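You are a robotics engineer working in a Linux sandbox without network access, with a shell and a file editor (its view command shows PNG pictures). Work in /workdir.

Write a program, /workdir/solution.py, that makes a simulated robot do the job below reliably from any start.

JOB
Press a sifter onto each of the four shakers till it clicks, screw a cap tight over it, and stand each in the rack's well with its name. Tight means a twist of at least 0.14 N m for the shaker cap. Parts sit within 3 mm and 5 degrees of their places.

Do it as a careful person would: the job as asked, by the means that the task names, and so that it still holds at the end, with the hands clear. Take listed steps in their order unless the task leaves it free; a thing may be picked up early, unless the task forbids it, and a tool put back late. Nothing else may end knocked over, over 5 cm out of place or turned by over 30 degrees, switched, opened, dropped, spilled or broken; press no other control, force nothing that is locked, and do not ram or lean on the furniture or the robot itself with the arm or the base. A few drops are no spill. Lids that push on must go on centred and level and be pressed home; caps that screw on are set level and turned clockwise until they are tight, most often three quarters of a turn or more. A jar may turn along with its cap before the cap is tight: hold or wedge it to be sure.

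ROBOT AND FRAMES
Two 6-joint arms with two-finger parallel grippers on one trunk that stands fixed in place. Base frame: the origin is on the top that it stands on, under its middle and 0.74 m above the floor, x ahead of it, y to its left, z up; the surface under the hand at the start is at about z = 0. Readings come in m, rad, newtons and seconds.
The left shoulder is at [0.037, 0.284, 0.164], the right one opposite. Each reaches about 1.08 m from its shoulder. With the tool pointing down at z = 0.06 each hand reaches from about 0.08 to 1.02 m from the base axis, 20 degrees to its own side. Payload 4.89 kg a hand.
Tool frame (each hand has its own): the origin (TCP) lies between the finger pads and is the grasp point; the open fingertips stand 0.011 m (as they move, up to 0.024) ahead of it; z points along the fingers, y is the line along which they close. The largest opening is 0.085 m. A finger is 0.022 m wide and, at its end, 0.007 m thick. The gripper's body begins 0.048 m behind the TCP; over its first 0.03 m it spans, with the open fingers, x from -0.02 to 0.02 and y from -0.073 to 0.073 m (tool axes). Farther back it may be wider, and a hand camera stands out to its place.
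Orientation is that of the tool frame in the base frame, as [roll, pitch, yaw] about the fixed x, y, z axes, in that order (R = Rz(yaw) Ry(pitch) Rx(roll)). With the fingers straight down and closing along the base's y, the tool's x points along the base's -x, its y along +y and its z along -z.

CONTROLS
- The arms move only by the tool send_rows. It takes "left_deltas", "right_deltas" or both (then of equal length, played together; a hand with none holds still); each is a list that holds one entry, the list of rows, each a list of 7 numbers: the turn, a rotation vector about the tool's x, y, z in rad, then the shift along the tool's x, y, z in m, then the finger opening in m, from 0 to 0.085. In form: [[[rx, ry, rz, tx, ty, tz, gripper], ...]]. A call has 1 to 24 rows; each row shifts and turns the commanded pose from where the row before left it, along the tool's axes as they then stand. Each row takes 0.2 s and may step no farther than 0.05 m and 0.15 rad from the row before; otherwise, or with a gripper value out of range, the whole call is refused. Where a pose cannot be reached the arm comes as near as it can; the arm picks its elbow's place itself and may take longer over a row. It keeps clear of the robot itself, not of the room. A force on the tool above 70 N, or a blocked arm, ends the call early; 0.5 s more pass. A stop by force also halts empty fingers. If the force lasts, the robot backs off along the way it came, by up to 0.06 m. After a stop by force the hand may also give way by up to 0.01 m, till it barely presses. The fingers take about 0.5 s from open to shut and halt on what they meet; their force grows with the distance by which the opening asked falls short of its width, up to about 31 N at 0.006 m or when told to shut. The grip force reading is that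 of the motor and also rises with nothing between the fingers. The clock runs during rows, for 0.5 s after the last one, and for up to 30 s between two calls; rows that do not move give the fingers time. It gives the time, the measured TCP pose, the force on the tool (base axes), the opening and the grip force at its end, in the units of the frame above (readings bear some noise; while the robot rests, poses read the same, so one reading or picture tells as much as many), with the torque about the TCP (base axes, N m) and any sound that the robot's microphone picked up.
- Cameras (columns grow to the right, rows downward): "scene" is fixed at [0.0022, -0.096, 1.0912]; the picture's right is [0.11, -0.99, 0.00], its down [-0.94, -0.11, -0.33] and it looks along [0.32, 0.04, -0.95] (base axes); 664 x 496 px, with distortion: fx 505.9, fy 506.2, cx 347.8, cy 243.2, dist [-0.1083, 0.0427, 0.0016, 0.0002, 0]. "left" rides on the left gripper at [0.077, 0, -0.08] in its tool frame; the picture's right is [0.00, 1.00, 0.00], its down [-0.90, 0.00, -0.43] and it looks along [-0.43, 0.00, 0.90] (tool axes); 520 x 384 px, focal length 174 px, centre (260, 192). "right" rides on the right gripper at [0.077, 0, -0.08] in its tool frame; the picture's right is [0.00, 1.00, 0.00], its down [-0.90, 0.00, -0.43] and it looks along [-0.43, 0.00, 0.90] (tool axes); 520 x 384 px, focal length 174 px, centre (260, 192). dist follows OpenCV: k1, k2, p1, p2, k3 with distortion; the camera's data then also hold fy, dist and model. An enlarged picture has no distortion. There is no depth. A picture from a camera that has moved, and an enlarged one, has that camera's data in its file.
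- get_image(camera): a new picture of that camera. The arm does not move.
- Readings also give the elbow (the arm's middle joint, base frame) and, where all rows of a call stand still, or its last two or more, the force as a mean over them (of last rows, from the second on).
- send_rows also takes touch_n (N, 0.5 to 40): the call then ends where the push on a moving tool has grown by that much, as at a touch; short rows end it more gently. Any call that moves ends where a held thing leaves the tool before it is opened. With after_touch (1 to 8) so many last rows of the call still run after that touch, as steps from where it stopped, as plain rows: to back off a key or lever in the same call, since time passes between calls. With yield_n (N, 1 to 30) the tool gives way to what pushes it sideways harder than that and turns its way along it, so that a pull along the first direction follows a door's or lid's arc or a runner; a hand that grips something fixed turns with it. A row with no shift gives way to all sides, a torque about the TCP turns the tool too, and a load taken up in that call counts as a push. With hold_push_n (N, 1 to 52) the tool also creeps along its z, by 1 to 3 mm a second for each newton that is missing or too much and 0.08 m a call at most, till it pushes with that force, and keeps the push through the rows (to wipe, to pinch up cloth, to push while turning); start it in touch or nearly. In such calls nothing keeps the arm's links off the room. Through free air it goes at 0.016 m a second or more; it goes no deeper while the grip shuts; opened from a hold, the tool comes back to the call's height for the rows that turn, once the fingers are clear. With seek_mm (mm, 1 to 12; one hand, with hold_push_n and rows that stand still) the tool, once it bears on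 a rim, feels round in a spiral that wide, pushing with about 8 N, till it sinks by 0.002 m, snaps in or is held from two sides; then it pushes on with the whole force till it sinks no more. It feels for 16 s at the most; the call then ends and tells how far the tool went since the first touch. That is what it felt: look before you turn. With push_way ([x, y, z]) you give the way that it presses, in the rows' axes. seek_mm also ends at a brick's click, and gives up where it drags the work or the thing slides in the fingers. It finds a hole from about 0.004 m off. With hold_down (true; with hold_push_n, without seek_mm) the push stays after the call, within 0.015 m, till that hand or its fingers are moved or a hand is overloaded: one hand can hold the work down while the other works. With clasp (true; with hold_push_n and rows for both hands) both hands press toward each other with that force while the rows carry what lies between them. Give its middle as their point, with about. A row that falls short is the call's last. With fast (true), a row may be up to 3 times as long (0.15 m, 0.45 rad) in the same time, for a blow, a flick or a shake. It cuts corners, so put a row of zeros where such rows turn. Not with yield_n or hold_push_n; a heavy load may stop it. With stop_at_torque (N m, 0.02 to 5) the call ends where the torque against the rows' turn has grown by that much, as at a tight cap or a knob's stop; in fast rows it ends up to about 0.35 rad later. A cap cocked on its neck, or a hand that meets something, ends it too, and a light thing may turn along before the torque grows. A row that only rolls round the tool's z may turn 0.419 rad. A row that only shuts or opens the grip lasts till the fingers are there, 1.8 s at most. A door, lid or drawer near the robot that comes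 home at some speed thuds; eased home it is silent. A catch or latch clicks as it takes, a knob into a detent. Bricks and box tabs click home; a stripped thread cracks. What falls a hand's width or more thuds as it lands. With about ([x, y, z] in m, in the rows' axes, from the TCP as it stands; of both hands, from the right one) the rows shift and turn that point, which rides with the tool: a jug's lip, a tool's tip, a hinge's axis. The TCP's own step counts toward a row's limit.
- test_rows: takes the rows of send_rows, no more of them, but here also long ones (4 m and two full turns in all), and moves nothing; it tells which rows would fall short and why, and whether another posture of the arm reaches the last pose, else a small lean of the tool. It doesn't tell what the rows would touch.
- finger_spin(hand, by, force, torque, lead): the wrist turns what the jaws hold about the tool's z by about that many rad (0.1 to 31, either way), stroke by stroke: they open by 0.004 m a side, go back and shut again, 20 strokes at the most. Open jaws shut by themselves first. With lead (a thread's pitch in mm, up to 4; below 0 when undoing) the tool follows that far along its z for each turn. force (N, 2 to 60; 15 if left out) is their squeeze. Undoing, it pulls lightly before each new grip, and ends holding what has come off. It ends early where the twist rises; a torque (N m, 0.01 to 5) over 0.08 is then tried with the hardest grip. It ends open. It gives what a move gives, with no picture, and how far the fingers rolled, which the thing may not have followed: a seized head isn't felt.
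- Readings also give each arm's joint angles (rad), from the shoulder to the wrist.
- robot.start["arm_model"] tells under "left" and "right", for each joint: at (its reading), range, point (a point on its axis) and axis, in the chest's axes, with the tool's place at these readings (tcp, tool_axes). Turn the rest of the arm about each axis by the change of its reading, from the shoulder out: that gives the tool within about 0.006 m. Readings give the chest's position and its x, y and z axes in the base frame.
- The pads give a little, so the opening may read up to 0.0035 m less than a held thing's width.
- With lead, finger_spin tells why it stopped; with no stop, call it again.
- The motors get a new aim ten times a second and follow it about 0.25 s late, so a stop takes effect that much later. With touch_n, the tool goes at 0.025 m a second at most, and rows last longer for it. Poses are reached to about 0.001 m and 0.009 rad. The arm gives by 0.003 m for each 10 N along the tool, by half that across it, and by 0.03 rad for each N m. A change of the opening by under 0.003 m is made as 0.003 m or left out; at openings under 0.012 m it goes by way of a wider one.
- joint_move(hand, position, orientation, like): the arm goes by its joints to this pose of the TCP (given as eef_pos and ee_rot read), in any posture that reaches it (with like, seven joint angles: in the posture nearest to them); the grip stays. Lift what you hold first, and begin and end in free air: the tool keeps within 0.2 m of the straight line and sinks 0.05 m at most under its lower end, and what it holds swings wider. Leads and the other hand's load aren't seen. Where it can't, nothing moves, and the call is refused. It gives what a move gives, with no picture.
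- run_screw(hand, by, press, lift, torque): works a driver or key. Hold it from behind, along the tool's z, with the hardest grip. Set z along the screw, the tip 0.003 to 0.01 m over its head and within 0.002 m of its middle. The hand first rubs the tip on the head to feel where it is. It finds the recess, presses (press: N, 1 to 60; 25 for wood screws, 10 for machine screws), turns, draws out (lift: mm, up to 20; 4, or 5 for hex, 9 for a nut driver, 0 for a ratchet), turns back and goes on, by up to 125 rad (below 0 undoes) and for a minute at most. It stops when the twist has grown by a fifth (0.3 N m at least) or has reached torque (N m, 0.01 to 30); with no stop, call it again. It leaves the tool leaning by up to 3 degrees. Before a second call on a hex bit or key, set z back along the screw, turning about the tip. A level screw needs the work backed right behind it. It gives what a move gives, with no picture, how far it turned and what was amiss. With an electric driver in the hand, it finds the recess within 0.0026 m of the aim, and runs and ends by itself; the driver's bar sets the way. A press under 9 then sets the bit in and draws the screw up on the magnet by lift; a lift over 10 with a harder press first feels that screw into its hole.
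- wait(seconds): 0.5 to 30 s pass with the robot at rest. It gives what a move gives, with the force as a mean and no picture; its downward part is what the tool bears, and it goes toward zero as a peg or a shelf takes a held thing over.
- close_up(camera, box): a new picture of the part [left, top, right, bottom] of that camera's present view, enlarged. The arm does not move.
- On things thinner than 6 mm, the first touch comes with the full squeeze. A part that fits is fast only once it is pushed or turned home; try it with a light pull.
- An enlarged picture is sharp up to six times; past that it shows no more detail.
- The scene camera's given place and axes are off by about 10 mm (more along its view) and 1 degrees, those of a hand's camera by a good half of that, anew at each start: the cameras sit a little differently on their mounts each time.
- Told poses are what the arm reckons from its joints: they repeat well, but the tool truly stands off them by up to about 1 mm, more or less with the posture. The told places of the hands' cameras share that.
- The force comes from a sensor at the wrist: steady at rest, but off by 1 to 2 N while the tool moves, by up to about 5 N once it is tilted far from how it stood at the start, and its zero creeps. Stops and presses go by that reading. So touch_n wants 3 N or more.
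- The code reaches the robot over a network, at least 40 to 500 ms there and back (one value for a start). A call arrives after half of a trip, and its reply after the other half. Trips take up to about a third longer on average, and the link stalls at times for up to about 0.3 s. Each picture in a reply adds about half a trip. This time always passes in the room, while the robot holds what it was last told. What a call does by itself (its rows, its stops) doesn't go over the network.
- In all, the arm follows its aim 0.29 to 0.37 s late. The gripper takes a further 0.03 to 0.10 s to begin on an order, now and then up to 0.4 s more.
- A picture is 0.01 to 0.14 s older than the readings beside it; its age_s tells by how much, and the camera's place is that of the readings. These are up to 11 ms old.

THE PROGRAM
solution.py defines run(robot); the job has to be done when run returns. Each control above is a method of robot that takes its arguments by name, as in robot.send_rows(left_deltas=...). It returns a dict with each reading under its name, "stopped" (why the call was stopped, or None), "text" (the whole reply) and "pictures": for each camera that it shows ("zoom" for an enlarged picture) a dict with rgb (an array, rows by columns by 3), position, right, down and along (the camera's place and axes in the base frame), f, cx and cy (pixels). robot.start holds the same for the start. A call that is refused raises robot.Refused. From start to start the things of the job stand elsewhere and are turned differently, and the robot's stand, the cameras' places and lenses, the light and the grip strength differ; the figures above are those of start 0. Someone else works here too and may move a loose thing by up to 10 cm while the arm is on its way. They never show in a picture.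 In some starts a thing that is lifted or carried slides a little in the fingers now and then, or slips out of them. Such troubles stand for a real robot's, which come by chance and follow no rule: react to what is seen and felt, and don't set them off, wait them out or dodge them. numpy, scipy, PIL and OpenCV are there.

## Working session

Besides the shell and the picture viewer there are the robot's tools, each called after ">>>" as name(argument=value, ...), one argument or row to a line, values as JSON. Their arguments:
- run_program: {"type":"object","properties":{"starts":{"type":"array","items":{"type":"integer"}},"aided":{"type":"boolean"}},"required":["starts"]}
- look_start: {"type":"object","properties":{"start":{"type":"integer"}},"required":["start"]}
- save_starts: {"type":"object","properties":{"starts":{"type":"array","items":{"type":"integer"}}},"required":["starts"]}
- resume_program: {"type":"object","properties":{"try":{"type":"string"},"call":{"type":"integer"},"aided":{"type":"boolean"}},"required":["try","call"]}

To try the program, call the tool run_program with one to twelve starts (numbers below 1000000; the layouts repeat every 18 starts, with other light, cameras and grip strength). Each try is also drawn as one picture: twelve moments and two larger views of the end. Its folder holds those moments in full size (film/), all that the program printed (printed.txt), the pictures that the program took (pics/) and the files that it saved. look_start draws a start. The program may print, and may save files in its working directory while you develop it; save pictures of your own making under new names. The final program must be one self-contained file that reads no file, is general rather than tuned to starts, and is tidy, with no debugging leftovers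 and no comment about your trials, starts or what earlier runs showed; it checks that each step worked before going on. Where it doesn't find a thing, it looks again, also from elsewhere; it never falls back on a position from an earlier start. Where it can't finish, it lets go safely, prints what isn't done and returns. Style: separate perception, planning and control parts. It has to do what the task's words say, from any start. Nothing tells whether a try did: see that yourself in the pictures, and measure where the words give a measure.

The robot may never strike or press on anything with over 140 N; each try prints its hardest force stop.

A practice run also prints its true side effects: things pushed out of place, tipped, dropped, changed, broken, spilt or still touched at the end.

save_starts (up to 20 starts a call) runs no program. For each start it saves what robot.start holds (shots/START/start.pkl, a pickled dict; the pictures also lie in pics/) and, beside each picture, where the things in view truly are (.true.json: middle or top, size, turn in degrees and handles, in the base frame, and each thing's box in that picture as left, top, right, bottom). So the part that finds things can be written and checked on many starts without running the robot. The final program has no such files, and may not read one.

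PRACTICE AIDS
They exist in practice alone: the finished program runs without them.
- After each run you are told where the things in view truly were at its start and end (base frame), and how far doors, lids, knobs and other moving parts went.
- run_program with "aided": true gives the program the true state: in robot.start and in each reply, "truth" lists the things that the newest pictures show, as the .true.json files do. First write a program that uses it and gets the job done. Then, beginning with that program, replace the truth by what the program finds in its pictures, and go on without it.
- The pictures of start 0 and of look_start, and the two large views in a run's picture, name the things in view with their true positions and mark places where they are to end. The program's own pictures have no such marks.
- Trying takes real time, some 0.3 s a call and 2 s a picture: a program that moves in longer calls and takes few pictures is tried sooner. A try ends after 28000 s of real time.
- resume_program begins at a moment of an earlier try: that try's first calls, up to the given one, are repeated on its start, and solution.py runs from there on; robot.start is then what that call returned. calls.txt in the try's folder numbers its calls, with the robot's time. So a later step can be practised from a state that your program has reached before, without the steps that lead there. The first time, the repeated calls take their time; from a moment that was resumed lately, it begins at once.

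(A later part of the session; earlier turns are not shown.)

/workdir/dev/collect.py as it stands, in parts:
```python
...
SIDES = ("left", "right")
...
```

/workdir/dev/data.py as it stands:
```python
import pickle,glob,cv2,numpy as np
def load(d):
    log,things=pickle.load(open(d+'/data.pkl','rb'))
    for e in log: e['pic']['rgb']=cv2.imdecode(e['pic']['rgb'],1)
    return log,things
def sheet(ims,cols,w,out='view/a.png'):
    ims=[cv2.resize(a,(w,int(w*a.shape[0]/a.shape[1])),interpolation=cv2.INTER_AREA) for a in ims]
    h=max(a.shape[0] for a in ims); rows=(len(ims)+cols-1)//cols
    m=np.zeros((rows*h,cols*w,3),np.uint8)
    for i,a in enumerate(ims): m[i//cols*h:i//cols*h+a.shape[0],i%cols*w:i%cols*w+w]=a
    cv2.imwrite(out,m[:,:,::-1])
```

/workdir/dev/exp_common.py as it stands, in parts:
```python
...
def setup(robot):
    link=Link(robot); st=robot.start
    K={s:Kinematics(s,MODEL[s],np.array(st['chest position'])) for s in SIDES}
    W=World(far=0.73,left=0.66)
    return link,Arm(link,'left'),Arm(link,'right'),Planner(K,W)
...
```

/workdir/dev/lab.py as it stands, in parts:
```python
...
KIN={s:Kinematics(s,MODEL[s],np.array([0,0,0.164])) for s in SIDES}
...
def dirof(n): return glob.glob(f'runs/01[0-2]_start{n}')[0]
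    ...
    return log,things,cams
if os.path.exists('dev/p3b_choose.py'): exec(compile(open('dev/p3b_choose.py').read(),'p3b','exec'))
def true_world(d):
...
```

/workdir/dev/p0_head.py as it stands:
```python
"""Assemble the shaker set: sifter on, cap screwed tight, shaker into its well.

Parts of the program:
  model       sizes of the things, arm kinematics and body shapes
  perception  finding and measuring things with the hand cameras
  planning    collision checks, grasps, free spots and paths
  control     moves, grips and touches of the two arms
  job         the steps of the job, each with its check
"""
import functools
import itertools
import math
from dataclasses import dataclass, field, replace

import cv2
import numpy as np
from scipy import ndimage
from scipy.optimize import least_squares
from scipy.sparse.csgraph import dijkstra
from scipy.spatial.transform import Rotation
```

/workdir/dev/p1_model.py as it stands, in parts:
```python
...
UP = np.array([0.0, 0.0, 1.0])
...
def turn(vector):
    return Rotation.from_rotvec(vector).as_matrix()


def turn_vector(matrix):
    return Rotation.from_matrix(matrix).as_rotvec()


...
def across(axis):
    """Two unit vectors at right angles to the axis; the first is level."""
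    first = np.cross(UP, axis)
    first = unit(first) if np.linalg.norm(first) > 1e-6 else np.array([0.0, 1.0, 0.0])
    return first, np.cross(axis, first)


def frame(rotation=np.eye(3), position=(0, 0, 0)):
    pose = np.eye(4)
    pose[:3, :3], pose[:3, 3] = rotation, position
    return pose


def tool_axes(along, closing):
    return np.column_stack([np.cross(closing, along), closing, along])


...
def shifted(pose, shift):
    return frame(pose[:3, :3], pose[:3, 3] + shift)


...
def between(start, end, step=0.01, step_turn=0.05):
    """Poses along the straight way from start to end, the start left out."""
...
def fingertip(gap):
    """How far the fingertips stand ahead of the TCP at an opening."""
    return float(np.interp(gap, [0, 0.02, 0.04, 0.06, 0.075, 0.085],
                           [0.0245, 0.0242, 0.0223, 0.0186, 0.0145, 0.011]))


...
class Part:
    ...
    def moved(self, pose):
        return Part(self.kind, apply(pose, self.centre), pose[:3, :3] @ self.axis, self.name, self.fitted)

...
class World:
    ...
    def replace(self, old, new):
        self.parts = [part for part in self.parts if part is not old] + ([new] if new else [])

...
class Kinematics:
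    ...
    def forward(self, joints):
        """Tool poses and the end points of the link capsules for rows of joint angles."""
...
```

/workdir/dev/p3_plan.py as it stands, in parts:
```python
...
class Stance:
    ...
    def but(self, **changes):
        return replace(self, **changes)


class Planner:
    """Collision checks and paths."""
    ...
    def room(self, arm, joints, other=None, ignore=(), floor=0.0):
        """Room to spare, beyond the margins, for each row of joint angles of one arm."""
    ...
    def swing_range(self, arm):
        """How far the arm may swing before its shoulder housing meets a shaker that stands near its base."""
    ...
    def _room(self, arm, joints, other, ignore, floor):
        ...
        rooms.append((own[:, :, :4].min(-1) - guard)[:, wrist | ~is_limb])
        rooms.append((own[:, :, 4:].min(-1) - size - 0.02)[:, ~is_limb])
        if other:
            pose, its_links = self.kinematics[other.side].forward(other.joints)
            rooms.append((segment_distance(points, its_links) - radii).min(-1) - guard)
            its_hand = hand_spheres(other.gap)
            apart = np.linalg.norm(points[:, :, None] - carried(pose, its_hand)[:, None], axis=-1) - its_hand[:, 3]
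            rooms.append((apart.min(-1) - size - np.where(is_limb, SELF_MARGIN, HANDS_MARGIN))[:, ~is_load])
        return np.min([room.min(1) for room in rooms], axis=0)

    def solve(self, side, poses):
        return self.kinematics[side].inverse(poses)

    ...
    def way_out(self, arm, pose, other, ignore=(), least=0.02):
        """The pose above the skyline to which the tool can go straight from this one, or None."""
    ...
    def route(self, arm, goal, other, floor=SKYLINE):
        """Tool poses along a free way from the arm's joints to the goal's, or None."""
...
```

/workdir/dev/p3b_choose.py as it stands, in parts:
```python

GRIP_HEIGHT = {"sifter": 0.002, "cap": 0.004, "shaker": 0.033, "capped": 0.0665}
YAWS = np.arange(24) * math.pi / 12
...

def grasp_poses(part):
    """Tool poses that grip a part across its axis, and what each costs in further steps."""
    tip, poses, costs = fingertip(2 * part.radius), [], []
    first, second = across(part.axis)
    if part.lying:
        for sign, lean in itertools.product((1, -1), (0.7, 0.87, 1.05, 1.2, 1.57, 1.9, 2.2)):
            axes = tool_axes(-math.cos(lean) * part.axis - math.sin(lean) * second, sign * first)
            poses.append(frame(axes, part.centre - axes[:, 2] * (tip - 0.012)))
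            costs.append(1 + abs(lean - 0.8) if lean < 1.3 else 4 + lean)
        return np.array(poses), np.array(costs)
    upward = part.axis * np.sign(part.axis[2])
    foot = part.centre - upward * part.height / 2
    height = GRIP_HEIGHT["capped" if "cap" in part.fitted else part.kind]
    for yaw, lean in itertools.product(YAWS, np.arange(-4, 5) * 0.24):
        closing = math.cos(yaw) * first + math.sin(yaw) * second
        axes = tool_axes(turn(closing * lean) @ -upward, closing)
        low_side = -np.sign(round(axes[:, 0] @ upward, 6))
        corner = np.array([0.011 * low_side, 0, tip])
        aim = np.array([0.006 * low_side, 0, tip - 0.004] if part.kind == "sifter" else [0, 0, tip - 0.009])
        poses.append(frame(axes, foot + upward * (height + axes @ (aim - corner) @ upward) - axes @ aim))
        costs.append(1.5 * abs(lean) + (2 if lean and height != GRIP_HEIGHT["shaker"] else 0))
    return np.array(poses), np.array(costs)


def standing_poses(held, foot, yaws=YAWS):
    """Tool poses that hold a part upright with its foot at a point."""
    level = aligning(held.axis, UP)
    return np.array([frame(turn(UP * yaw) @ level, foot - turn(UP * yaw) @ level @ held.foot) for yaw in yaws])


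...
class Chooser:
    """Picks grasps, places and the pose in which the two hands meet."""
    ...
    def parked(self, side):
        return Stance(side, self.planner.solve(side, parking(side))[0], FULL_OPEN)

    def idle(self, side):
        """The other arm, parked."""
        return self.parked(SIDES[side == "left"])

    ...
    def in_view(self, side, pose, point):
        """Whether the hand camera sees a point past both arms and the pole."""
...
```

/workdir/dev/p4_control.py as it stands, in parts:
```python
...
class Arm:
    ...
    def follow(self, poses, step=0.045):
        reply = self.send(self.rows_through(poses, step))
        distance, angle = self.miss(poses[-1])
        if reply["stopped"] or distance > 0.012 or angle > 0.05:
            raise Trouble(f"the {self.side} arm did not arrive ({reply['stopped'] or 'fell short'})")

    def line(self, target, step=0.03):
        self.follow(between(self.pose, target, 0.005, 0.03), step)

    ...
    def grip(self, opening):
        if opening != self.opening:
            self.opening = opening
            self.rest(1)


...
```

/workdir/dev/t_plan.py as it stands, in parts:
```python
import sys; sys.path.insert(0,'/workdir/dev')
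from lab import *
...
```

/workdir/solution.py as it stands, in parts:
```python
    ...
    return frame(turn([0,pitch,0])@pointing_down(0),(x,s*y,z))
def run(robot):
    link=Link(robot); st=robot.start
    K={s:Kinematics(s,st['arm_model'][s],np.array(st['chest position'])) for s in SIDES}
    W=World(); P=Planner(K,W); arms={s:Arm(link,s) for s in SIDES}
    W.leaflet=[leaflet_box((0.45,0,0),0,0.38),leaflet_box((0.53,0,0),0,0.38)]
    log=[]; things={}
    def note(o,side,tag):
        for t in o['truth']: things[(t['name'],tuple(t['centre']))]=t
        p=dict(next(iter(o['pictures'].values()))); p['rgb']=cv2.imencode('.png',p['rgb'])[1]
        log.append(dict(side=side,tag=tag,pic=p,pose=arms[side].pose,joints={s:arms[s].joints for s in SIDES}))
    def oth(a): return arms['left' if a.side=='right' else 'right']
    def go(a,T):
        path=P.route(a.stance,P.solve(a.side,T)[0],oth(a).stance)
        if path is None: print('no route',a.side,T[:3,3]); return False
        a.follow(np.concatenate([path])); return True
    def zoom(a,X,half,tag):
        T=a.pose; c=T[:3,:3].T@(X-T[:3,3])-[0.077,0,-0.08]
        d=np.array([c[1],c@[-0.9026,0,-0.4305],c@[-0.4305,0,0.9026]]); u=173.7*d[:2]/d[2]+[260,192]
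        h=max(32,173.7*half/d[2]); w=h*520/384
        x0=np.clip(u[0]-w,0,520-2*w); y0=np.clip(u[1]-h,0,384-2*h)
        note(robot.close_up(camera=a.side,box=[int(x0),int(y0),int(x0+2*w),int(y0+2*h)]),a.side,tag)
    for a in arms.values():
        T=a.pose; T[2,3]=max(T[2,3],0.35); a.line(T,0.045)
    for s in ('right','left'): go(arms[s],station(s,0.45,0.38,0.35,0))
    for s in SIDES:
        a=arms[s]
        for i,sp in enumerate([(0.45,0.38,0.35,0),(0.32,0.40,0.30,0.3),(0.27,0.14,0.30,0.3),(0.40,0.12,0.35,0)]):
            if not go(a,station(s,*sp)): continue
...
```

```bash
cd /workdir && cat > dev/t_why.py <<'EOF'
import sys; sys.path.insert(0,'/workdir/dev')
from lab import *
import re,collections
src=open('dev/p3_plan.py').read().replace("return np.min([room.min(1) for room in rooms], axis=0)","self.last=np.array([room.min(1) for room in rooms]); self.arg=np.array([room.argmin(1) for room in rooms]); return self.last.min(0)")
exec(src)
def names(W,ign,other=True):
    return ['floor','far','left']+['board']*len(W.boards)+['leaf']*len(W.leaflet)+['rack']+[p.label for p in W.parts if p not in ign]+['pole','own0','own4','olinks','ohand']
d=dirof(sys.argv[1]); W=true_world(d); P=Planner(KIN,W); C=Chooser(P)
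xy=np.array([float(v) for v in sys.argv[2:4]]); p=min(W.parts,key=lambda p:np.linalg.norm(p.centre[:2]-xy)); print(p.label,p.centre,p.axis)
poses,costs=grasp_poses(p); N=names(W,[p])
for s in SIDES:
    arm=C.parked(s).but(gap=2*p.radius+.011); q=P.solve(s,poses); ok=np.flatnonzero(~np.isnan(q[:,0])); print(s,'reach',len(ok),'of',len(q),'swing',P.swing_range(arm))
    if not len(ok): continue
    r=P._room(arm,q[ok],C.idle(s),[p],0.0); L=P.last.copy(); A=P.arg.copy()
    for k in np.argsort(-r)[:8]:
        pose=poses[ok[k]]; e=P.way_out(arm,pose,C.idle(s),[p]); held=p.moved(np.linalg.inv(pose))
        e2=P.way_out(arm.but(gap=2*p.radius,held=held),pose,C.idle(s),[p])
        print(f"  {r[k]*1000:5.0f} cost {costs[ok[k]]:.1f} z {pose[:3,2].round(2)} x {pose[:3,0].round(2)} q {q[ok[k]].round(2)}",[(N[j],int(L[j,k]*1000),int(A[j,k])) for j in np.argsort(L[:,k])[:3]],'in',e is not None and C.in_view(s,e,p.centre),e is not None,'out',e2 is not None)
EOF
for a in "6 .138 .286" "28 .159 .488" "29 .155 .321" "31 .238 -.427" "31 .006 .108" "32 .177 .487"; do python3 dev/t_why.py $a | cut -c1-200 | awk 'NR<=5 || /reach/ {c=0} {c++; if(c<=5) print}'; done
```

```text
cayenne shaker [0.138 0.286 0.022] [-0.99500668  0.09976853 -0.00281996]
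left reach 2 of 14 swing (-3.141592653589793, 3.141592653589793)
    -33 cost 6.2 z [-0.58  0.06 -0.81] x [-0.81  0.08  0.59] q [ 0.06 -0.26  2.67  1.78  1.59 -0.03] [('own0', -32, 3), ('floor', 8, 23), ('board', 30, 16)] in False False out False
    -72 cost 5.9 z [-0.32  0.03 -0.95] x [-0.94  0.09  0.32] q [ 0.05 -0.67  2.79  1.8   1.59 -0.05] [('own0', -72, 3), ('floor', 9, 7), ('board', 42, 16)] in False False out False
right reach 14 of 14 swing (-3.141592653589793, 3.141592653589793)
    -43 cost 6.2 z [-0.58  0.06 -0.81] x [ 0.81 -0.08 -0.59] q [ 1.07  0.76  1.4   1.89  1.   -2.05] [('olinks', -43, 5), ('floor', 8, 9), ('sifter', 15, 3)] in False False out False
    -74 cost 5.9 z [-0.32  0.03 -0.95] x [ 0.94 -0.09 -0.32] q [ 1.16  0.71  1.45  2.05  1.26 -1.9 ] [('olinks', -74, 5), ('floor', 9, 25), ('pole', 39, 50)] in False False out False
    -76 cost 6.2 z [-0.58  0.06 -0.81] x [-0.81  0.08  0.59] q [1.07 0.76 1.4  1.89 1.   1.09] [('olinks', -75, 3), ('floor', 8, 7), ('board', 30, 16)] in False False out False
    -79 cost 1.1 z [ 0.76 -0.08 -0.64] x [-0.64  0.06 -0.77] q [1.54 0.86 1.41 2.18 2.44 1.68] [('olinks', -79, 5), ('pole', -18, 50), ('floor', 0, 3)] in False False out False
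pepper shaker [0.159 0.488 0.04 ] [0. 0. 1.]
left reach 70 of 216 swing (-3.141592653589793, 3.141592653589793)
      3 cost 1.4 z [-0.71 -0.41 -0.57] x [-0.5  -0.29  0.82] q [-0.97  0.02  2.49  1.6   1.93 -0.27] [('own0', 3, 9), ('board', 28, 7), ('floor', 35, 23)] in True True out False
      3 cost 1.4 z [-0.71 -0.41 -0.57] x [ 0.5   0.29 -0.82] q [-0.97  0.02  2.49  1.6   1.93  2.87] [('own0', 3, 23), ('floor', 16, 3), ('board', 28, 25)] in False False out False
      2 cost 1.1 z [-0.57 -0.33 -0.75] x [-0.65 -0.38  0.66] q [-1.04 -0.24  2.6   1.71  1.9  -0.4 ] [('own0', 2, 9), ('board', 27, 7), ('floor', 35, 23)] in True True out True
      2 cost 1.1 z [-0.57 -0.33 -0.75] x [ 0.65  0.38 -0.66] q [-1.04 -0.24  2.6   1.71  1.9   2.74] [('own0', 2, 23), ('board', 27, 25), ('floor', 35, 9)] in True True out True
      0 cost 1.4 z [-0.58 -0.58 -0.57] x [ 0.41  0.41 -0.82] q [-1.14  0.02  2.49  1.58  1.86  2.93] [('own0', 0, 7), ('floor', 16, 3), ('left', 18, 66)] in False False out False
      0 cost 1.4 z [-0.58 -0.58 -0.57] x [-0.41 -0.41  0.82] q [-1.14  0.02  2.49  1.58  1.86 -0.21] [('own0', 0, 25), ('left', 18, 66), ('board', 26, 7)] in False False out False
     -1 cost 1.1 z [-0.47 -0.47 -0.75] x [ 0.53  0.53 -0.66] q [-1.2  -0.25  2.59  1.67  1.84  2.83] [('own0', -1, 7), ('board', 26, 25), ('floor', 35, 9)] in False False out True
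right reach 84 of 216 swing (-3.141592653589793, 3.141592653589793)
    -17 cost 1.4 z [-0.79  0.21 -0.57] x [ 0.55 -0.15 -0.82] q [ 1.08  1.31  0.38  1.39  0.65 -1.95] [('olinks', -17, 23), ('board', 6, 3), ('floor', 16, 3)] in False False out False
    -17 cost 1.4 z [-0.79  0.21 -0.57] x [-0.55  0.15  0.82] q [1.08 1.31 0.38 1.39 0.65 1.19] [('olinks', -17, 9), ('pole', 29, 46), ('board', 33, 26)] in False False out False
    -19 cost 1.1 z [-0.64  0.17 -0.75] x [-0.73  0.19  0.66] q [1.13 1.26 0.42 1.52 0.86 1.33] [('olinks', -18, 9), ('pole', 17, 46), ('ohand', 21, 60)] in False False out False
    -19 cost 1.1 z [-0.64  0.17 -0.75] x [ 0.73 -0.19 -0.66] q [ 1.13  1.26  0.42  1.52  0.86 -1.81] [('olinks', -18, 23), ('pole', 17, 46), ('ohand', 21, 60)] in False False out False
sifter [0.155 0.321 0.005] [0. 0. 1.]
left reach 58 of 216 swing (-3.141592653589793, 3.141592653589793)
     -6 cost 2.7 z [-0.23  0.4  -0.89] x [ 0.44 -0.77 -0.46] q [ 0.35 -0.37  2.74  1.99  1.87  2.5 ] [('cayenne shaker', -6, 6), ('board', 4, 13), ('floor', 4, 9)] in False False out False
     -7 cost 3.4 z [ 0.21  0.79 -0.57] x [0.15 0.55 0.82] q [ 0.98  0.09  2.62  1.96  2.23 -0.58] [('cayenne shaker', -6, 35), ('own0', -5, 13), ('board', 0, 26)] in False False out False
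    -10 cost 2.7 z [-0.12  0.45 -0.89] x [ 0.23 -0.86 -0.46] q [ 0.45 -0.39  2.77  2.05  1.93  2.35] [('cayenne shaker', -10, 21), ('own0', 0, 41), ('board', 2, 13)] in False False out False
    -10 cost 2.7 z [-0.12  0.45 -0.89] x [-0.23  0.86  0.46] q [ 0.45 -0.39  2.77  2.05  1.93 -0.79] [('cayenne shaker', -10, 36), ('own0', -2, 3), ('board', 2, 26)] in False False out False
    -11 cost 3.4 z [ 0.41  0.71 -0.57] x [0.29 0.5  0.82] q [ 1.11  0.05  2.71  2.09  2.32 -0.71] [('own0', -10, 13), ('own4', -1, 3), ('board', 2, 26)] in False False out False
    -12 cost 2.7 z [-0.45  0.12 -0.89] x [ 0.86 -0.23 -0.46] q [-0.03 -0.43  2.74  1.85  1.7   2.89] [('own0', -12, 5), ('cayenne shaker', -6, 22), ('floor', 4, 25)] in False False out False
    -13 cost 3.1 z [ 0.17  0.64 -0.75] x [-0.19 -0.73 -0.66] q [ 0.85 -0.16  2.74  2.13  2.15  2.29] [('cayenne shaker', -12, 20), ('own0', -8, 26), ('board', 1, 13)] in False False out False
right reach 183 of 216 swing (-3.141592653589793, 3.141592653589793)
    -16 cost 3.1 z [-0.57 -0.33 -0.75] x [ 0.65  0.38 -0.66] q [ 1.13  1.13  0.65  1.15  1.18 -2.66] [('olinks', -15, 16), ('cayenne shaker', -10, 36), ('board', 4, 29)] in False False out False
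    -22 cost 3.4 z [-0.79 -0.21 -0.57] x [-0.55 -0.15  0.82] q [1.05 1.16 0.67 1.04 0.95 0.53] [('cayenne shaker', -22, 21), ('olinks', -6, 29), ('floor', 4, 7)] in False False out False
    -24 cost 3.4 z [-0.79 -0.21 -0.57] x [ 0.55  0.15 -0.82] q [ 1.05  1.16  0.67  1.04  0.95 -2.61] [('board', -24, 3), ('cayenne shaker', -22, 36), ('floor', -14, 3)] in False False out False
    -24 cost 3.1 z [-0.57  0.33 -0.75] x [ 0.65 -0.38 -0.66] q [ 1.03  0.76  1.53  2.28  0.85 -1.6 ] [('cayenne shaker', -24, 1), ('olinks', -16, 5), ('floor', 4, 9)] in False False out False
salt shaker [ 0.238 -0.427  0.022] [-0.04312697 -0.99906791 -0.00183702]
left reach 6 of 14 swing (-3.141592653589793, 3.141592653589793)
     -7 cost 5.6 z [ 0.  0. -1.] x [0.04 1.   0.  ] q [ 1.21  1.08  0.73  1.8   1.57 -0.41] [('pole', -7, 50), ('olinks', 4, 63), ('floor', 11, 7)] in False False out False
     -7 cost 5.6 z [ 0.  0. -1.] x [-0.04 -1.   -0.  ] q [1.21 1.08 0.73 1.8  1.57 2.74] [('pole', -7, 50), ('olinks', 4, 63), ('floor', 11, 9)] in False False out False
    -10 cost 6.2 z [-0.03 -0.59 -0.81] x [ 0.03  0.81 -0.59] q [ 1.13  0.89  1.39  2.86  1.29 -0.41] [('olinks', -10, 62), ('floor', 8, 9), ('garlic shaker', 22, 61)] in False False out False
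    -10 cost 6.2 z [-0.03 -0.59 -0.81] x [-0.03 -0.81  0.59] q [1.13 0.89 1.39 2.86 1.29 2.74] [('olinks', -10, 62), ('floor', 8, 7), ('garlic shaker', 22, 61)] in False False out False
    -19 cost 5.9 z [-0.01 -0.32 -0.95] x [ 0.04  0.95 -0.32] q [ 1.17  0.92  1.16  2.38  1.43 -0.43] [('olinks', -18, 63), ('floor', 9, 25), ('pole', 15, 50)] in False False out False
    -19 cost 5.9 z [-0.01 -0.32 -0.95] x [-0.04 -0.95  0.32] q [1.17 0.92 1.16 2.38 1.43 2.72] [('olinks', -18, 63), ('floor', 9, 7), ('pole', 15, 50)] in False False out False
right reach 8 of 14 swing (-3.141592653589793, 3.141592653589793)
    -20 cost 1.1 z [ 0.03  0.77 -0.64] x [-0.03 -0.64 -0.77] q [-1.4  -0.14  2.69  1.69  1.41 -3.  ] [('own0', -19, 5), ('floor', 1, 3), ('board', 47, 7)] in False False out False
    -34 cost 1.1 z [ 0.03  0.65 -0.76] x [-0.03 -0.76 -0.65] q [-1.37 -0.35  2.74  1.7   1.41 -2.95] [('own0', -34, 5), ('floor', 8, 25), ('board', 47, 7)] in False False out False
    -46 cost 1.2 z [ 0.02  0.5  -0.87] x [-0.04 -0.87 -0.5 ] q [-1.32 -0.58  2.78  1.7   1.42 -2.88] [('own0', -46, 5), ('floor', 9, 9), ('board', 47, 7)] in False False out False
    -49 cost 1.1 z [ 0.03  0.77 -0.64] x [0.03 0.64 0.77] q [-1.4  -0.14  2.69  1.69  1.41  0.14] [('own0', -49, 3), ('floor', 8, 7), ('board', 47, 25)] in False False out False
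sifter [0.006 0.108 0.005] [0. 0. 1.]
left reach 169 of 216 swing (-3.141592653589793, 3.141592653589793)
     -7 cost 2.4 z [-0.12 -0.21 -0.97] x [ 0.49  0.84 -0.24] q [ 1.14 -0.18  2.77  2.73  1.38 -0.94] [('own0', -6, 41), ('pole', -5, 23), ('floor', 4, 9)] in False False out False
     -8 cost 3.4 z [ 0.58 -0.58 -0.57] x [ 0.41 -0.41  0.82] q [ 1.92  0.77  2.79  4.1   2.41 -2.25] [('pole', -7, 25), ('own0', -1, 41), ('floor', 4, 7)] in False False out False
     -8 cost 2.4 z [ 0.12 -0.21 -0.97] x [-0.49  0.84 -0.24] q [ 1.37 -0.08  2.75  2.89  1.65  0.31] [('pole', -8, 10), ('own0', 0, 41), ('floor', 4, 9)] in False False out False
     -8 cost 2.4 z [ 0.06 -0.23 -0.97] x [-0.25  0.94 -0.24] q [ 1.3  -0.11  2.77  2.91  1.57 -0.  ] [('own0', -8, 41), ('pole', -1, 7), ('floor', 4, 9)] in False False out False
     -9 cost 2.4 z [ 0.12 -0.21 -0.97] x [ 0.49 -0.84  0.24] q [ 1.37 -0.08  2.75  2.89  1.65 -2.83] [('pole', -8, 3), ('own0', 0, 41), ('floor', 4, 23)] in False False out False
    -10 cost 0.0 z [ 0.  0. -1.] x [0.5  0.87 0.  ] q [ 1.31 -0.09  2.62  2.53  1.57 -0.79] [('pole', -9, 5), ('floor', 3, 7), ('own0', 46, 41)] in False False out False
    -12 cost 3.4 z [ 0.71 -0.41 -0.57] x [ 0.5  -0.29  0.82] q [ 1.98  0.49  2.69  3.34  2.52 -1.77] [('pole', -12, 29), ('floor', 4, 7), ('own4', 24, 21)] in False False out False
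right reach 204 of 216 swing (-3.141592653589793, 3.141592653589793)
     -6 cost 2.7 z [ 0.23 -0.4  -0.89] x [ 0.44 -0.77  0.46] q [ 1.53  0.56  1.68  1.82  1.82 -0.51] [('pole', -6, 25), ('olinks', 2, 66), ('floor', 4, 7)] in False False out False
     -6 cost 2.7 z [ 0.23 -0.4  -0.89] x [-0.44  0.77 -0.46] q [1.53 0.56 1.68 1.82 1.82 2.63] [('pole', -6, 7), ('olinks', 2, 66), ('floor', 4, 25)] in False False out False
    -12 cost 2.7 z [ 0.33 -0.33 -0.89] x [-0.63  0.63 -0.46] q [1.57 0.53 1.74 1.92 1.9  2.42] [('pole', -11, 10), ('floor', 4, 9), ('olinks', 29, 36)] in False False out False
    -12 cost 2.7 z [ 0.33 -0.33 -0.89] x [ 0.63 -0.63  0.46] q [ 1.57  0.53  1.74  1.92  1.9  -0.72] [('pole', -11, 29), ('floor', 4, 7), ('olinks', 29, 21)] in False False out False
sifter [0.177 0.487 0.011] [-0.30896993  0.00539309  0.95105652]
left reach 50 of 216 swing (-0.6769308084536577, 3.141592653589793)
     -3 cost 3.1 z [-0.32 -0.32 -0.89] x [ 0.83  0.36 -0.43] q [-1.24 -0.44  2.73  1.86  1.77  2.4 ] [('own0', -2, 36), ('cayenne shaker', 0, 40), ('board', 5, 25)] in False False out False
     -3 cost 3.4 z [-0.6   0.01 -0.8 ] x [ 0.8  -0.01 -0.6 ] q [-0.74 -0.22  2.68  1.96  2.    2.49] [('own0', -3, 23), ('cayenne shaker', -2, 40), ('board', 9, 29)] in False False out False
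     -3 cost 3.4 z [-0.6   0.01 -0.8 ] x [-0.8   0.01  0.6 ] q [-0.74 -0.22  2.68  1.96  2.   -0.65] [('own0', -3, 9), ('cayenne shaker', -2, 40), ('board', 9, 10)] in False False out False
     -4 cost 3.1 z [-0.38 -0.16 -0.91] x [ 0.9   0.18 -0.4 ] q [-1.09 -0.5   2.76  1.93  1.83  2.31] [('cayenne shaker', -3, 40), ('own0', -1, 36), ('board', 6, 25)] in False False out False
     -4 cost 3.4 z [-0.5  -0.4  -0.76] x [-0.73 -0.27  0.63] q [-1.08 -0.14  2.61  1.81  1.83 -0.56] [('cayenne shaker', -3, 40), ('board', 5, 7), ('floor', 6, 23)] in False False out False
     -4 cost 3.4 z [-0.5  -0.4  -0.76] x [ 0.73  0.27 -0.63] q [-1.08 -0.14  2.61  1.81  1.83  2.58] [('cayenne shaker', -3, 40), ('board', 5, 25), ('cap', 5, 3)] in False False out False
     -4 cost 3.4 z [-0.58 -0.2  -0.79] x [ 0.78  0.13 -0.61] q [-0.91 -0.18  2.64  1.88  1.91  2.54] [('cayenne shaker', -3, 40), ('own0', 3, 23), ('board', 6, 25)] in False False out False
right reach 111 of 216 swing (-3.141592653589793, 3.141592653589793)
     -8 cost 3.4 z [-0.57  0.22 -0.79] x [-0.78  0.16  0.61] q [1.12 1.2  0.59 1.73 0.91 1.34] [('olinks', -8, 9), ('floor', 8, 7), ('board', 12, 23)] in False False out False
     -8 cost 3.4 z [-0.57  0.22 -0.79] x [ 0.78 -0.16 -0.61] q [ 1.12  1.2   0.59  1.73  0.91 -1.8 ] [('olinks', -8, 23), ('floor', 8, 25), ('board', 12, 9)] in False False out False
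    -10 cost 3.1 z [-0.37  0.18 -0.91] x [ 0.89 -0.21 -0.4 ] q [ 1.18  1.17  0.59  1.79  1.15 -1.7 ] [('olinks', -10, 26), ('pole', 0, 50), ('floor', 8, 25)] in False False out False
    -14 cost 3.4 z [-0.49  0.42 -0.76] x [-0.72  0.3   0.63] q [1.12 1.07 0.95 2.23 0.9  1.66] [('olinks', -13, 13), ('floor', 6, 7), ('board', 9, 23)] in False False out False
```

```bash
cd /workdir && python3 - <<'EOF'
s=open('dev/p3b_choose.py').read()
a=s.index('def grasp_poses'); b=s.index('def standing_poses')
s=s[:a]+'''def grasp_poses(part):
    """Tool poses that grip a part across its axis, and what each costs in risk and in further steps."""
    tip, poses, costs = fingertip(2 * part.radius), [], []
    first, second = across(part.axis)
    if part.lying:
        for side, roll, lean, back, depth in itertools.product((0, math.pi), (0, -0.2, 0.2, -0.4, 0.4), LYING_LEANS,
                                                               (0, 0.015), (0.012, 0.006)):
            spin = turn(part.axis * roll)
            axes = spin @ tool_axes(-math.cos(lean) * part.axis - math.sin(lean) * second, math.cos(side) * first)
            poses.append(frame(axes, part.centre - back * part.axis - axes[:, 2] * (tip - depth)))
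            costs.append((1 + abs(lean - 0.8) if lean < 1.3 else 4 + lean) + 3 * abs(roll) + 30 * back - 60 * depth)
        return np.array(poses), np.array(costs)
    upward = part.axis * np.sign(part.axis[2])
    foot = part.centre - upward * part.height / 2
    holds = HOLDS["capped" if "cap" in part.fitted else part.kind]
    for yaw, lean, (height, depth, extra) in itertools.product(YAWS, np.arange(-4, 5) * 0.24, holds):
        closing = math.cos(yaw) * first + math.sin(yaw) * second
        axes = tool_axes(turn(closing * lean) @ -upward, closing)
        low_side = -np.sign(round(axes[:, 0] @ upward, 6))
        corner = np.array([0.011 * low_side, 0, tip])
        aim = np.array([0.006 * low_side * (depth < 0.008), 0, tip - depth])
        poses.append(frame(axes, foot + upward * (height + axes @ (aim - corner) @ upward) - axes @ aim))
        costs.append(1.5 * abs(lean) + extra + (2 if lean and holds is not HOLDS["shaker"] else 0))
    return np.array(poses), np.array(costs)


'''+s[b:]
s=s.replace('''GRIP_HEIGHT = {"sifter": 0.002, "cap": 0.004, "shaker": 0.033, "capped": 0.0665}''','''# Ways to hold an upright part: the fingertips' height above its foot, how far they reach past its axis, and a cost.
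HOLDS = {"sifter": [(0.002, 0.004, 0)], "cap": [(0.004, 0.009, 0), (0.007, 0.004, 0.5)],
         "shaker": [(0.033, 0.009, 0), (0.040, 0.004, 0.5)], "capped": [(0.0665, 0.009, 0)]}
LYING_LEANS = (0.7, 0.87, 1.05, 1.2, 1.57, 1.9, 2.2)''')
open('dev/p3b_choose.py','w').write(s)
EOF
for a in "6 .138 .286" "28 .159 .488" "31 .238 -.427" ; do python3 dev/t_why.py $a | cut -c1-200 | awk 'NR<=1 || /reach/ {c=0} {c++; if(c<=5) print}'; done; cat dev/exp_common.py; cat dev/build.sh 2>/dev/null
```

```text
cayenne shaker [0.138 0.286 0.022] [-0.99500668  0.09976853 -0.00281996]
left reach 74 of 280 swing (-3.141592653589793, 3.141592653589793)
      9 cost 6.6 z [-0.3   0.22 -0.93] x [ 0.95 -0.03 -0.31] q [ 0.3  -0.41  2.7   1.92  1.69 -2.89] [('floor', 9, 25), ('own0', 12, 5), ('board', 30, 29)] in True True out True
      8 cost 6.9 z [-0.57  0.22 -0.79] x [ 0.82  0.04 -0.57] q [ 0.22 -0.14  2.57  1.79  1.66 -2.92] [('floor', 7, 25), ('board', 19, 33), ('own0', 23, 7)] in True True out True
      8 cost 6.9 z [-0.57  0.22 -0.79] x [-0.82 -0.04  0.57] q [ 0.22 -0.14  2.57  1.79  1.66  0.22] [('floor', 7, 7), ('own0', 8, 3), ('board', 19, 16)] in True True out True
      8 cost 6.4 z [-0.57  0.22 -0.79] x [ 0.82  0.04 -0.57] q [ 0.23 -0.18  2.6   1.77  1.65 -2.92] [('floor', 7, 25), ('own0', 12, 7), ('sifter', 22, 3)] in True True out True
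right reach 280 of 280 swing (-3.141592653589793, 3.141592653589793)
    -11 cost 7.5 z [-0.61 -0.25 -0.75] x [ 0.78 -0.31 -0.54] q [ 1.09  0.96  0.96  1.33  1.13 -1.96] [('olinks', -10, 5), ('floor', 1, 9), ('board', 7, 17)] in False False out False
    -13 cost 7.1 z [-0.61 -0.25 -0.75] x [ 0.78 -0.31 -0.54] q [ 1.09  0.96  0.98  1.34  1.13 -1.96] [('olinks', -13, 5), ('floor', -2, 9), ('board', 5, 17)] in False False out False
    -20 cost 6.9 z [-0.6  -0.1  -0.79] x [ 0.79 -0.2  -0.57] q [ 1.07  0.85  1.19  1.59  1.07 -2.02] [('olinks', -20, 5), ('floor', 7, 9), ('board', 18, 17)] in False False out False
    -22 cost 6.5 z [-0.6  -0.1  -0.79] x [ 0.79 -0.2  -0.57] q [ 1.07  0.85  1.2   1.61  1.07 -2.02] [('olinks', -22, 5), ('floor', 2, 9), ('board', 15, 17)] in False False out False
pepper shaker [0.159 0.488 0.04 ] [0. 0. 1.]
left reach 139 of 432 swing (-3.141592653589793, 3.141592653589793)
      6 cost 1.9 z [-0.71 -0.41 -0.57] x [ 0.5   0.29 -0.82] q [-0.97 -0.    2.48  1.57  1.93  2.87] [('own0', 5, 23), ('floor', 23, 3), ('board', 34, 25)] in True True out False
      6 cost 1.9 z [-0.71 -0.41 -0.57] x [-0.5  -0.29  0.82] q [-0.97 -0.    2.48  1.57  1.93 -0.27] [('own0', 5, 9), ('board', 34, 7), ('left', 39, 60)] in True True out False
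      3 cost 1.4 z [-0.71 -0.41 -0.57] x [-0.5  -0.29  0.82] q [-0.97  0.02  2.49  1.6   1.93 -0.27] [('own0', 3, 9), ('board', 28, 7), ('floor', 35, 23)] in True True out False
      3 cost 1.4 z [-0.71 -0.41 -0.57] x [ 0.5   0.29 -0.82] q [-0.97  0.02  2.49  1.6   1.93  2.87] [('own0', 3, 23), ('floor', 16, 3), ('board', 28, 25)] in False False out False
right reach 168 of 432 swing (-3.141592653589793, 3.141592653589793)
    -14 cost 1.9 z [-0.79  0.21 -0.57] x [ 0.55 -0.15 -0.82] q [ 1.08  1.31  0.37  1.37  0.65 -1.95] [('olinks', -14, 23), ('board', 13, 3), ('floor', 23, 3)] in False False out False
    -14 cost 1.9 z [-0.79  0.21 -0.57] x [-0.55  0.15  0.82] q [1.08 1.31 0.37 1.37 0.65 1.19] [('olinks', -14, 9), ('pole', 29, 46), ('board', 39, 23)] in False False out False
    -17 cost 1.6 z [-0.64  0.17 -0.75] x [-0.73  0.19  0.66] q [1.13 1.25 0.41 1.51 0.86 1.33] [('olinks', -17, 9), ('ohand', 15, 60), ('pole', 17, 46)] in False False out False
    -17 cost 1.6 z [-0.64  0.17 -0.75] x [ 0.73 -0.19 -0.66] q [ 1.13  1.25  0.41  1.51  0.86 -1.81] [('olinks', -17, 23), ('ohand', 15, 60), ('pole', 17, 46)] in False False out False
salt shaker [ 0.238 -0.427  0.022] [-0.04312697 -0.99906791 -0.00183702]
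left reach 120 of 280 swing (-3.141592653589793, 3.141592653589793)
     12 cost 6.3 z [-0.2   0.01 -0.98] x [0.04 1.   0.  ] q [ 1.15  1.07  0.72  1.69  1.39 -0.48] [('floor', 11, 23), ('pole', 16, 50), ('olinks', 26, 16)] in False False out False
     12 cost 6.3 z [-0.2   0.01 -0.98] x [-0.04 -1.   -0.  ] q [1.15 1.07 0.72 1.69 1.39 2.67] [('floor', 11, 9), ('pole', 16, 50), ('olinks', 26, 33)] in False False out False
     12 cost 5.8 z [-0.2   0.01 -0.98] x [-0.04 -1.   -0.  ] q [1.15 1.13 0.61 1.64 1.39 2.67] [('floor', 11, 9), ('pole', 12, 50), ('ohand', 18, 60)] in False False out False
     12 cost 5.8 z [-0.2   0.01 -0.98] x [0.04 1.   0.  ] q [ 1.15  1.13  0.61  1.64  1.39 -0.47] [('floor', 11, 23), ('pole', 12, 50), ('ohand', 18, 60)] in False False out False
right reach 161 of 280 swing (-3.141592653589793, 3.141592653589793)
      8 cost 6.9 z [-0.19 -0.58 -0.79] x [-0.08  0.81 -0.58] q [ 0.1  -0.17  2.73  2.26  2.16  1.74] [('floor', 7, 25), ('own0', 11, 41), ('board', 18, 33)] in True True out True
      8 cost 6.9 z [-0.19 -0.58 -0.79] x [ 0.08 -0.81  0.58] q [ 0.1  -0.17  2.73  2.26  2.16 -1.4 ] [('floor', 7, 7), ('own0', 11, 41), ('board', 18, 16)] in True True out True
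      6 cost 6.9 z [-0.39  0.02 -0.92] x [0.04 1.   0.  ] q [-0.49 -0.31  2.65  1.98  1.74  1.15] [('floor', 5, 23), ('own0', 29, 21), ('board', 32, 33)] in True True out True
      6 cost 6.9 z [-0.39  0.02 -0.92] x [-0.04 -1.   -0.  ] q [-0.49 -0.31  2.65  1.98  1.74 -1.99] [('floor', 5, 9), ('own0', 29, 36), ('board', 32, 16)] in True True out True
MODEL={'left': {'at': [0.21276, 0.04957, 0.0, 1.63712, 1.68546, 1.57167, 0.2138], 'range': [[-2.96706, 2.96706], [-1.65806, 1.95477], [0.0, 0.0], [0.03491, 2.86234], [-1.15192, 4.76475], [-2.96706, 2.96706], [-3.05433, 3.05433]], 'point': [[0.06, 0.42, 0.0], [0.0308, 0.2851, 0.0], [0.0308, 0.2851, 0.0], [0.0791, 0.4087, 0.4245], [0.4597, 0.3265, 0.3792], [0.4329, 0.2023, 0.3792], [0.5305, 0.1813, 0.2791]], 'axis': [[0.0, 0.0, -1.0], [0.2112, 0.9774, 0.0], [0.0, 0.0, 0.0], [0.2112, 0.9774, 0.0], [-0.2112, -0.9774, 0.0], [0.9774, -0.2112, -0.0011], [0.0009, -0.0011, 1.0]], 'slides': [False, False, False, False, False, False, False], 'tcp': [0.5304, 0.1815, 0.137], 'tool_axes': [[-1.0, -0.001, 0.0009], [-0.001, 1.0, 0.0011], [-0.0009, 0.0011, -1.0]]}, 'right': {'at': [-0.2529, 0.16511, 0.0, 1.55561, 1.72072, 1.57097, -0.25307], 'range': [[-2.96706, 2.96706], [-1.65806, 1.95477], [0.0, 0.0], [0.03491, 2.86234], [-1.15192, 4.76475], [-2.96706, 2.96706], [-3.05433, 3.05433]], 'point': [[0.06, -0.42, 0.0], [0.0945, -0.2864, 0.0], [0.0945, -0.2864, 0.0], [0.1294, -0.4307, 0.4193], [0.5047, -0.5277, 0.3607], [0.5364, -0.4047, 0.3607], [0.6332, -0.4297, 0.2606]], 'axis': [[0.0, 0.0, 1.0], [0.2501, 0.9682, 0.0], [0.0, 0.0, 0.0], [0.2501, 0.9682, 0.0], [-0.2501, -0.9682, 0.0], [-0.9682, 0.2501, 0.0002], [-0.0002, -0.0002, -1.0]], 'slides': [False, False, False, False, False, False, False], 'tcp': [0.6332, -0.4298, 0.1186], 'tool_axes':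 [[-1.0, -0.0002, 0.0002], [-0.0002, 1.0, -0.0002], [-0.0002, -0.0002, -1.0]]}}
def show(a,o,tag=''):
    P=a.pose
    extra=[l for l in o['text'].split('\n') if not any(l.startswith(k) for k in ('left_','chest','right_','right joints','left joints','time_s'))]
    print(f"{tag} t{o['time_s']} p{P[:3,3].round(4)} q6 {a.joints[5]:.2f} F{o.get(a.side+'_mean force',o[a.side+'_ft_force'])} Tz {o[a.side+'_wrist_torque'][2]} gap {a.gap} gf {o[a.side+'_gripper_force']}", ' | '.join(extra)[:330])
def truth(robot,near,cam='scene'):
    o=robot.get_image(camera=cam)
    print('      T',[(t['name'],t['centre'],t['yaw'],t['tilt']) for t in o['truth'] if np.hypot(t['centre'][0]-near[0],t['centre'][1]-near[1])<0.04])
def setup(robot):
    link=Link(robot); st=robot.start
    K={s:Kinematics(s,MODEL[s],np.array(st['chest position'])) for s in SIDES}
    W=World(far=0.73,left=0.66)
    return link,Arm(link,'left'),Arm(link,'right'),Planner(K,W)
def D(x,y,z,yaw=0): return frame(pointing_down(yaw),(x,y,z))
```

```bash
cd /workdir && cat > dev/build.sh <<'EOF'
#!/bin/bash
# usage: build.sh [extra files appended after the parts]
cd /workdir
cat dev/p0_head.py dev/p1_model.py dev/p2a_view.py dev/p2b_edges.py dev/p2c_find.py dev/p3_plan.py dev/p3b_choose.py dev/p4_control.py $(ls dev/p4b_eyes.py dev/p5*.py 2>/dev/null) "$@" > solution.py
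python3 -m py_compile solution.py && wc -l solution.py
EOF
chmod +x dev/build.sh
cat > dev/t_gen.py <<'EOF'
import sys; sys.path.insert(0,'/workdir/dev')
from lab import *
out=[]
for n,xy in ((31,(.006,.108)),(32,(.177,.487)),(29,(.155,.321)),(28,(.159,.488))):
    W=true_world(dirof(n)); p=min(W.parts,key=lambda p:np.linalg.norm(p.centre[:2]-xy)); W.parts=[]; W.boards=[]; W.left=2
    P=Planner(KIN,W); C=Chooser(P); poses,costs=grasp_poses(p)
    arm=C.parked('left').but(gap=2*p.radius+.011); q=P.solve('left',poses); ok=np.flatnonzero(~np.isnan(q[:,0]))
    r=P._room(arm,q[ok],C.idle('left'),[p],-0.1); rng=np.random.default_rng(0)
    sel=[k for k in np.argsort(-r) if -0.03<r[k]<0.004]; sel=[sel[i] for i in np.unique(np.linspace(0,len(sel)-1,14).astype(int))]
    for k in sel: out.append((n,round(float(r[k])*1000),poses[ok[k]].round(5).tolist()))
open('dev/x_guard.py','w').write('CASES='+repr(out)+'\n'+open('dev/exp_common.py').read()+'''
def run(robot):
    link,L,R,P=setup(robot); C=Chooser(P)
    for a in (L,R):
        a.line(shifted(a.pose,UP*(0.36-a.pose[2,3])))
    for a,b in ((L,R),(R,L)):
        a.follow(P.route(a.stance,C.parked(a.side).joints,b.stance))
    L.grip(0.05)
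    for n,r,pose in CASES:
        pose=np.array(pose); entry=shifted(pose,-pose[:3,2]*0.12)
        q=P.solve('left',entry)[0]
        if np.isnan(q).any(): print(n,r,'no entry'); continue
        way=KF(P,L.joints,q)+list(between(entry,pose,0.02))
        rows=[];last=L.pose
        for w in way:
            c=np.linalg.inv(last)@w; rows.append([*map(float,turn_vector(c[:3,:3])),*map(float,c[:3,3]),0.05]); last=w
        o=robot.test_rows(left_deltas=[rows]); print(n,r,pose[:3,2].round(2),len(rows),o['text'][:230].replace('\\n',' '),[k for k in o if k not in('text',)] if r==CASES[0][1] else '')
def KF(P,a,b): return list(P.kinematics['left'].forward(np.linspace(a,b,12)[1:])[0])
''')
EOF
python3 dev/t_gen.py && dev/build.sh dev/x_guard.py
```

```text
1433 solution.py
```

>>> run_program(
  starts=[0],
  aided=true,
)

```text
start 0: the program ran to its end; ended at 17 s after 60 calls; force stops 0; side effects: none; picture: runs/013_start0/film.png
truly, at the start (base frame, m): shaker rack middle [0.314, 0.03, 0.014], turned -88.0 degrees; salt shaker middle [0.452, -0.231, 0.05], turned 118.0 degrees; pepper shaker middle [0.125, 0.095, 0.04], turned -64.0 degrees; garlic shaker middle [0.255, -0.169, 0.05], turned 84.0 degrees; sifter middle [0.433, -0.356, 0.015], turned 116.0 degrees; shaker cap middle [0.27, -0.405, 0.022], turned 106.0 degrees; sifter middle [0.198, -0.054, 0.005], turned 135.0 degrees; shaker cap middle [0.198, 0.282, 0.022], turned 30.0 degrees; sifter middle [0.214, 0.077, 0.005], turned -118.0 degrees; shaker cap middle [0.135, -0.21, 0.016], turned -64.0 degrees; sifter middle [0.441, 0.388, 0.015], turned 45.0 degrees; shaker cap middle [0.227, 0.375, 0.022], turned -51.0 degrees; leaflet middle [0.555, 0.04, 0.133], turned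 -90.0 degrees; green board middle [0.322, -0.274, 0.005], turned -80.0 degrees
truly, at the end (base frame, m): shaker rack middle [0.314, 0.03, 0.014], turned -88.0 degrees; salt shaker middle [0.452, -0.231, 0.05], turned 118.0 degrees; pepper shaker middle [0.125, 0.095, 0.04], turned -64.0 degrees; garlic shaker middle [0.255, -0.169, 0.05], turned 84.0 degrees; cayenne shaker middle [0.315, 0.48, 0.04], turned 171.0 degrees; sifter middle [0.433, -0.356, 0.015], turned 116.0 degrees; shaker cap middle [0.27, -0.405, 0.022], turned 106.0 degrees; sifter middle [0.198, -0.054, 0.005], turned 135.0 degrees; shaker cap middle [0.198, 0.282, 0.022], turned 30.0 degrees; sifter middle [0.214, 0.077, 0.005], turned -118.0 degrees; shaker cap middle [0.135, -0.21, 0.016], turned -64.0 degrees; sifter middle [0.441, 0.388, 0.015], turned 45.0 degrees; shaker cap middle [0.227, 0.375, 0.022], turned -51.0 degrees; green board middle [0.302, 0.333, 0.005], turned -96.0 degrees; green board middle [0.322, -0.274, 0.005], turned -80.0 degrees; leaflet middle [0.555, 0.04, 0.133], turned -90.0 degrees
d; no clear posture reaches the last pose from here) 
29 -23 [ 0.58  0.58 -0.57] 18 left hand would fall short: row 10, 17, 18 (row 10: the arm would meet the robot's body; short by 0.007 m and 0.035 rad; no clear posture reaches the last pose from here) 
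29 -27 no entry
28 3 [-0.71 -0.41 -0.57] 18 every row is in reach 
28 2 [-0.57 -0.33 -0.75] 18 every row is in reach 
28 -2 [-0.79 -0.21 -0.57] 18 every row is in reach 
28 -5 [-0.41 -0.71 -0.57] 18 every row is in reach 
28 -8 [-0.41 -0.71 -0.57] 18 left hand would fall short: row 18 (row 18: the arm would meet the robot's body; short by 0.003 m and 0.0 rad; no clear posture reaches the last pose from here; it does with the tool turned by [-0.105, 0.192, -0.157] rad about the 
28 -11 [-0.21 -0.79 -0.57] 18 left hand would fall short: row 18 (row 18: the arm would meet the robot's body; short by 0.011 m and 0.0 rad; no clear posture reaches the last pose from here; it does with the tool turned by [0.07, 0.297, -0.436] rad about the b 
28 -13 [-0.4  -0.23 -0.89] 17 left hand would fall short: row 17 (row 17: the arm would meet the robot's body; short by 0.016 m and 0.0 rad; no clear posture reaches the last pose from here; it does with the tool turned by [-0.227, 0.07, 0.087] rad about the b 
28 -15 [-0.33 -0.33 -0.89] 17 every row is in reach 
28 -17 [-0.64  0.17 -0.75] 18 left hand would fall short: row 17, 18 (row 17: the arm would meet the robot's body; short by 0.009 m and 0.0 rad; no clear posture reaches the last pose from here) 
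28 -18 [-0.71  0.41 -0.57] 18 left hand would fall short: row 17, 18 (row 17: the arm would meet the robot's body; short by 0.015 m and 0.0 rad; no clear posture reaches the last pose from here) 
28 -20 [-0.46  0.   -0.89] 17 left hand would fall short: row 16, 17 (row 16: the arm would meet the robot's body; short by 0.006 m and 0.0 rad; no clear posture reaches the last pose from here) 
28 -22 [-0.57  0.33 -0.75] 18 left hand would fall short: row 16, 17, 18 (row 16: the arm would meet the robot's body; short by 0.004 m and 0.0 rad; no clear posture reaches the last pose from here) 
28 -26 [-0.58  0.58 -0.57] 18 left hand would fall short: row 16, 17, 18 (row 16: the arm would meet the robot's body; short by 0.017 m and 0.0 rad; no clear posture reaches the last pose from here) 
28 -29 [-0.23 -0.4  -0.89] 17 left hand would fall short: row 16, 17 (row 16: the arm would meet the robot's body; short by 0.021 m and 0.0 rad; no clear posture reaches the last pose from here)
```

```bash
cd /workdir && sed 's/left hand would fall short//; s/no clear posture.*//; s/the arm would meet//' runs/013_start0/printed.txt | cut -c1-150 | head -44
```

```text
31 -7 [-0.12 -0.21 -0.97] 18 every row is in reach ['stopped', 'every row is in reach', 'truth', 'pictures']
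31 -8 [ 0.06 -0.23 -0.97] 18 every row is in reach 
31 -12 [-0.06 -0.23 -0.97] 18 every row is in reach 
31 -13 [-0.17 -0.17 -0.97] 18 every row is in reach 
31 -14 [ 0.57 -0.33 -0.75] 18 every row is in reach 
31 -15 [-0.4  -0.23 -0.89] 17 : row 17 (row 17:  the robot's body; short by 0.005 m and 0.0 rad; 
31 -17 [-0.12 -0.21 -0.97] 18 every row is in reach 
31 -18 [ 0.79 -0.21 -0.57] 18 : row 8, 9, 10, 11, 12, 13, 14, 15, 16, 17, 18 (row 8:  the robot's body; short by 0.05 m and 0.122 rad; another posture
31 -19 [ 0.  0. -1.] 17 every row is in reach 
31 -23 [ 0.64 -0.17 -0.75] 18 : row 8, 9, 10, 11, 12, 13, 14, 15, 16, 17, 18 (row 8:  the robot's body; short by 0.016 m and 0.035 rad; another postur
31 -25 [-0.45 -0.12 -0.89] 17 every row is in reach 
31 -26 [-0.82  0.   -0.57] 17 every row is in reach 
31 -28 [ 0.45 -0.12 -0.89] 17 every row is in reach 
31 -30 [-0.66  0.   -0.75] 18 every row is in reach 
32 3 [-0.58 -0.2  -0.79] 18 every row is in reach 
32 3 [-0.58 -0.2  -0.79] 18 every row is in reach 
32 -1 [-0.22 -0.71 -0.67] 18 every row is in reach 
32 -3 [-0.32 -0.32 -0.89] 17 every row is in reach 
32 -3 [-0.6   0.01 -0.8 ] 17 every row is in reach 
32 -7 [-0.04 -0.79 -0.61] 17 every row is in reach ['stopped', 'every row is in reach', 'truth', 'pictures']
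32 -8 [-0.57  0.22 -0.79] 18 every row is in reach 
32 -8 [-0.57  0.22 -0.79] 18 every row is in reach 
32 -12 [-0.09 -0.57 -0.82] 18 every row is in reach 
32 -13 [-0.39  0.01 -0.92] 17 : row 17 (row 17:  the robot's body; short by 0.013 m and 0.0 rad; 
32 -17 [-0.49  0.42 -0.76] 18 : row 18 (row 18:  the robot's body; short by 0.017 m and 0.0 rad; 
32 -20 [ 0.37 -0.8  -0.48] 18 : row 17, 18 (row 17:  the robot's body; short by 0.007 m and 0.0 rad; 
32 -22 [ 0.16 -0.82 -0.55] 17 : row 17 (row 17:  the robot's body; short by 0.006 m and 0.0 rad; 
32 -28 [-0.22 -0.46 -0.86] 17 every row is in reach 
29 3 [-0.79  0.21 -0.57] 18 every row is in reach 
29 2 [-0.17  0.64 -0.75] 18 every row is in reach 
29 0 [-0.4   0.23 -0.89] 17 every row is in reach 
29 -1 [ 0.    0.82 -0.57] 17 every row is in reach 
29 -2 [-0.12  0.45 -0.89] 17 every row is in reach 
29 -4 [ 0.    0.66 -0.75] 18 every row is in reach 
29 -6 [ 0.21  0.79 -0.57] 18 every row is in reach 
29 -8 [ 0.17  0.64 -0.75] 18 every row is in reach 
29 -11 [ 0.41  0.71 -0.57] 18 : row 11, 12, 13 (row 11:  the robot's body; short by 0.014 m and 0.087 rad; another posture of the arm reaches the last
29 -11 [-0.23  0.4  -0.89] 17 every row is in reach 
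29 -15 [ 0.    0.46 -0.89] 17 : row 17 (row 17:  the robot's body; short by 0.01 m and 0.0 rad; 
29 -22 [ 0.33  0.57 -0.75] 18 : row 18 (row 18:  the robot's body; short by 0.016 m and 0.0 rad; 
29 -23 [ 0.58  0.58 -0.57] 18 : row 10, 17, 18 (row 10:  the robot's body; short by 0.007 m and 0.035 rad; 
29 -27 no entry
28 3 [-0.71 -0.41 -0.57] 18 every row is in reach 
28 2 [-0.57 -0.33 -0.75] 18 every row is in reach 
```

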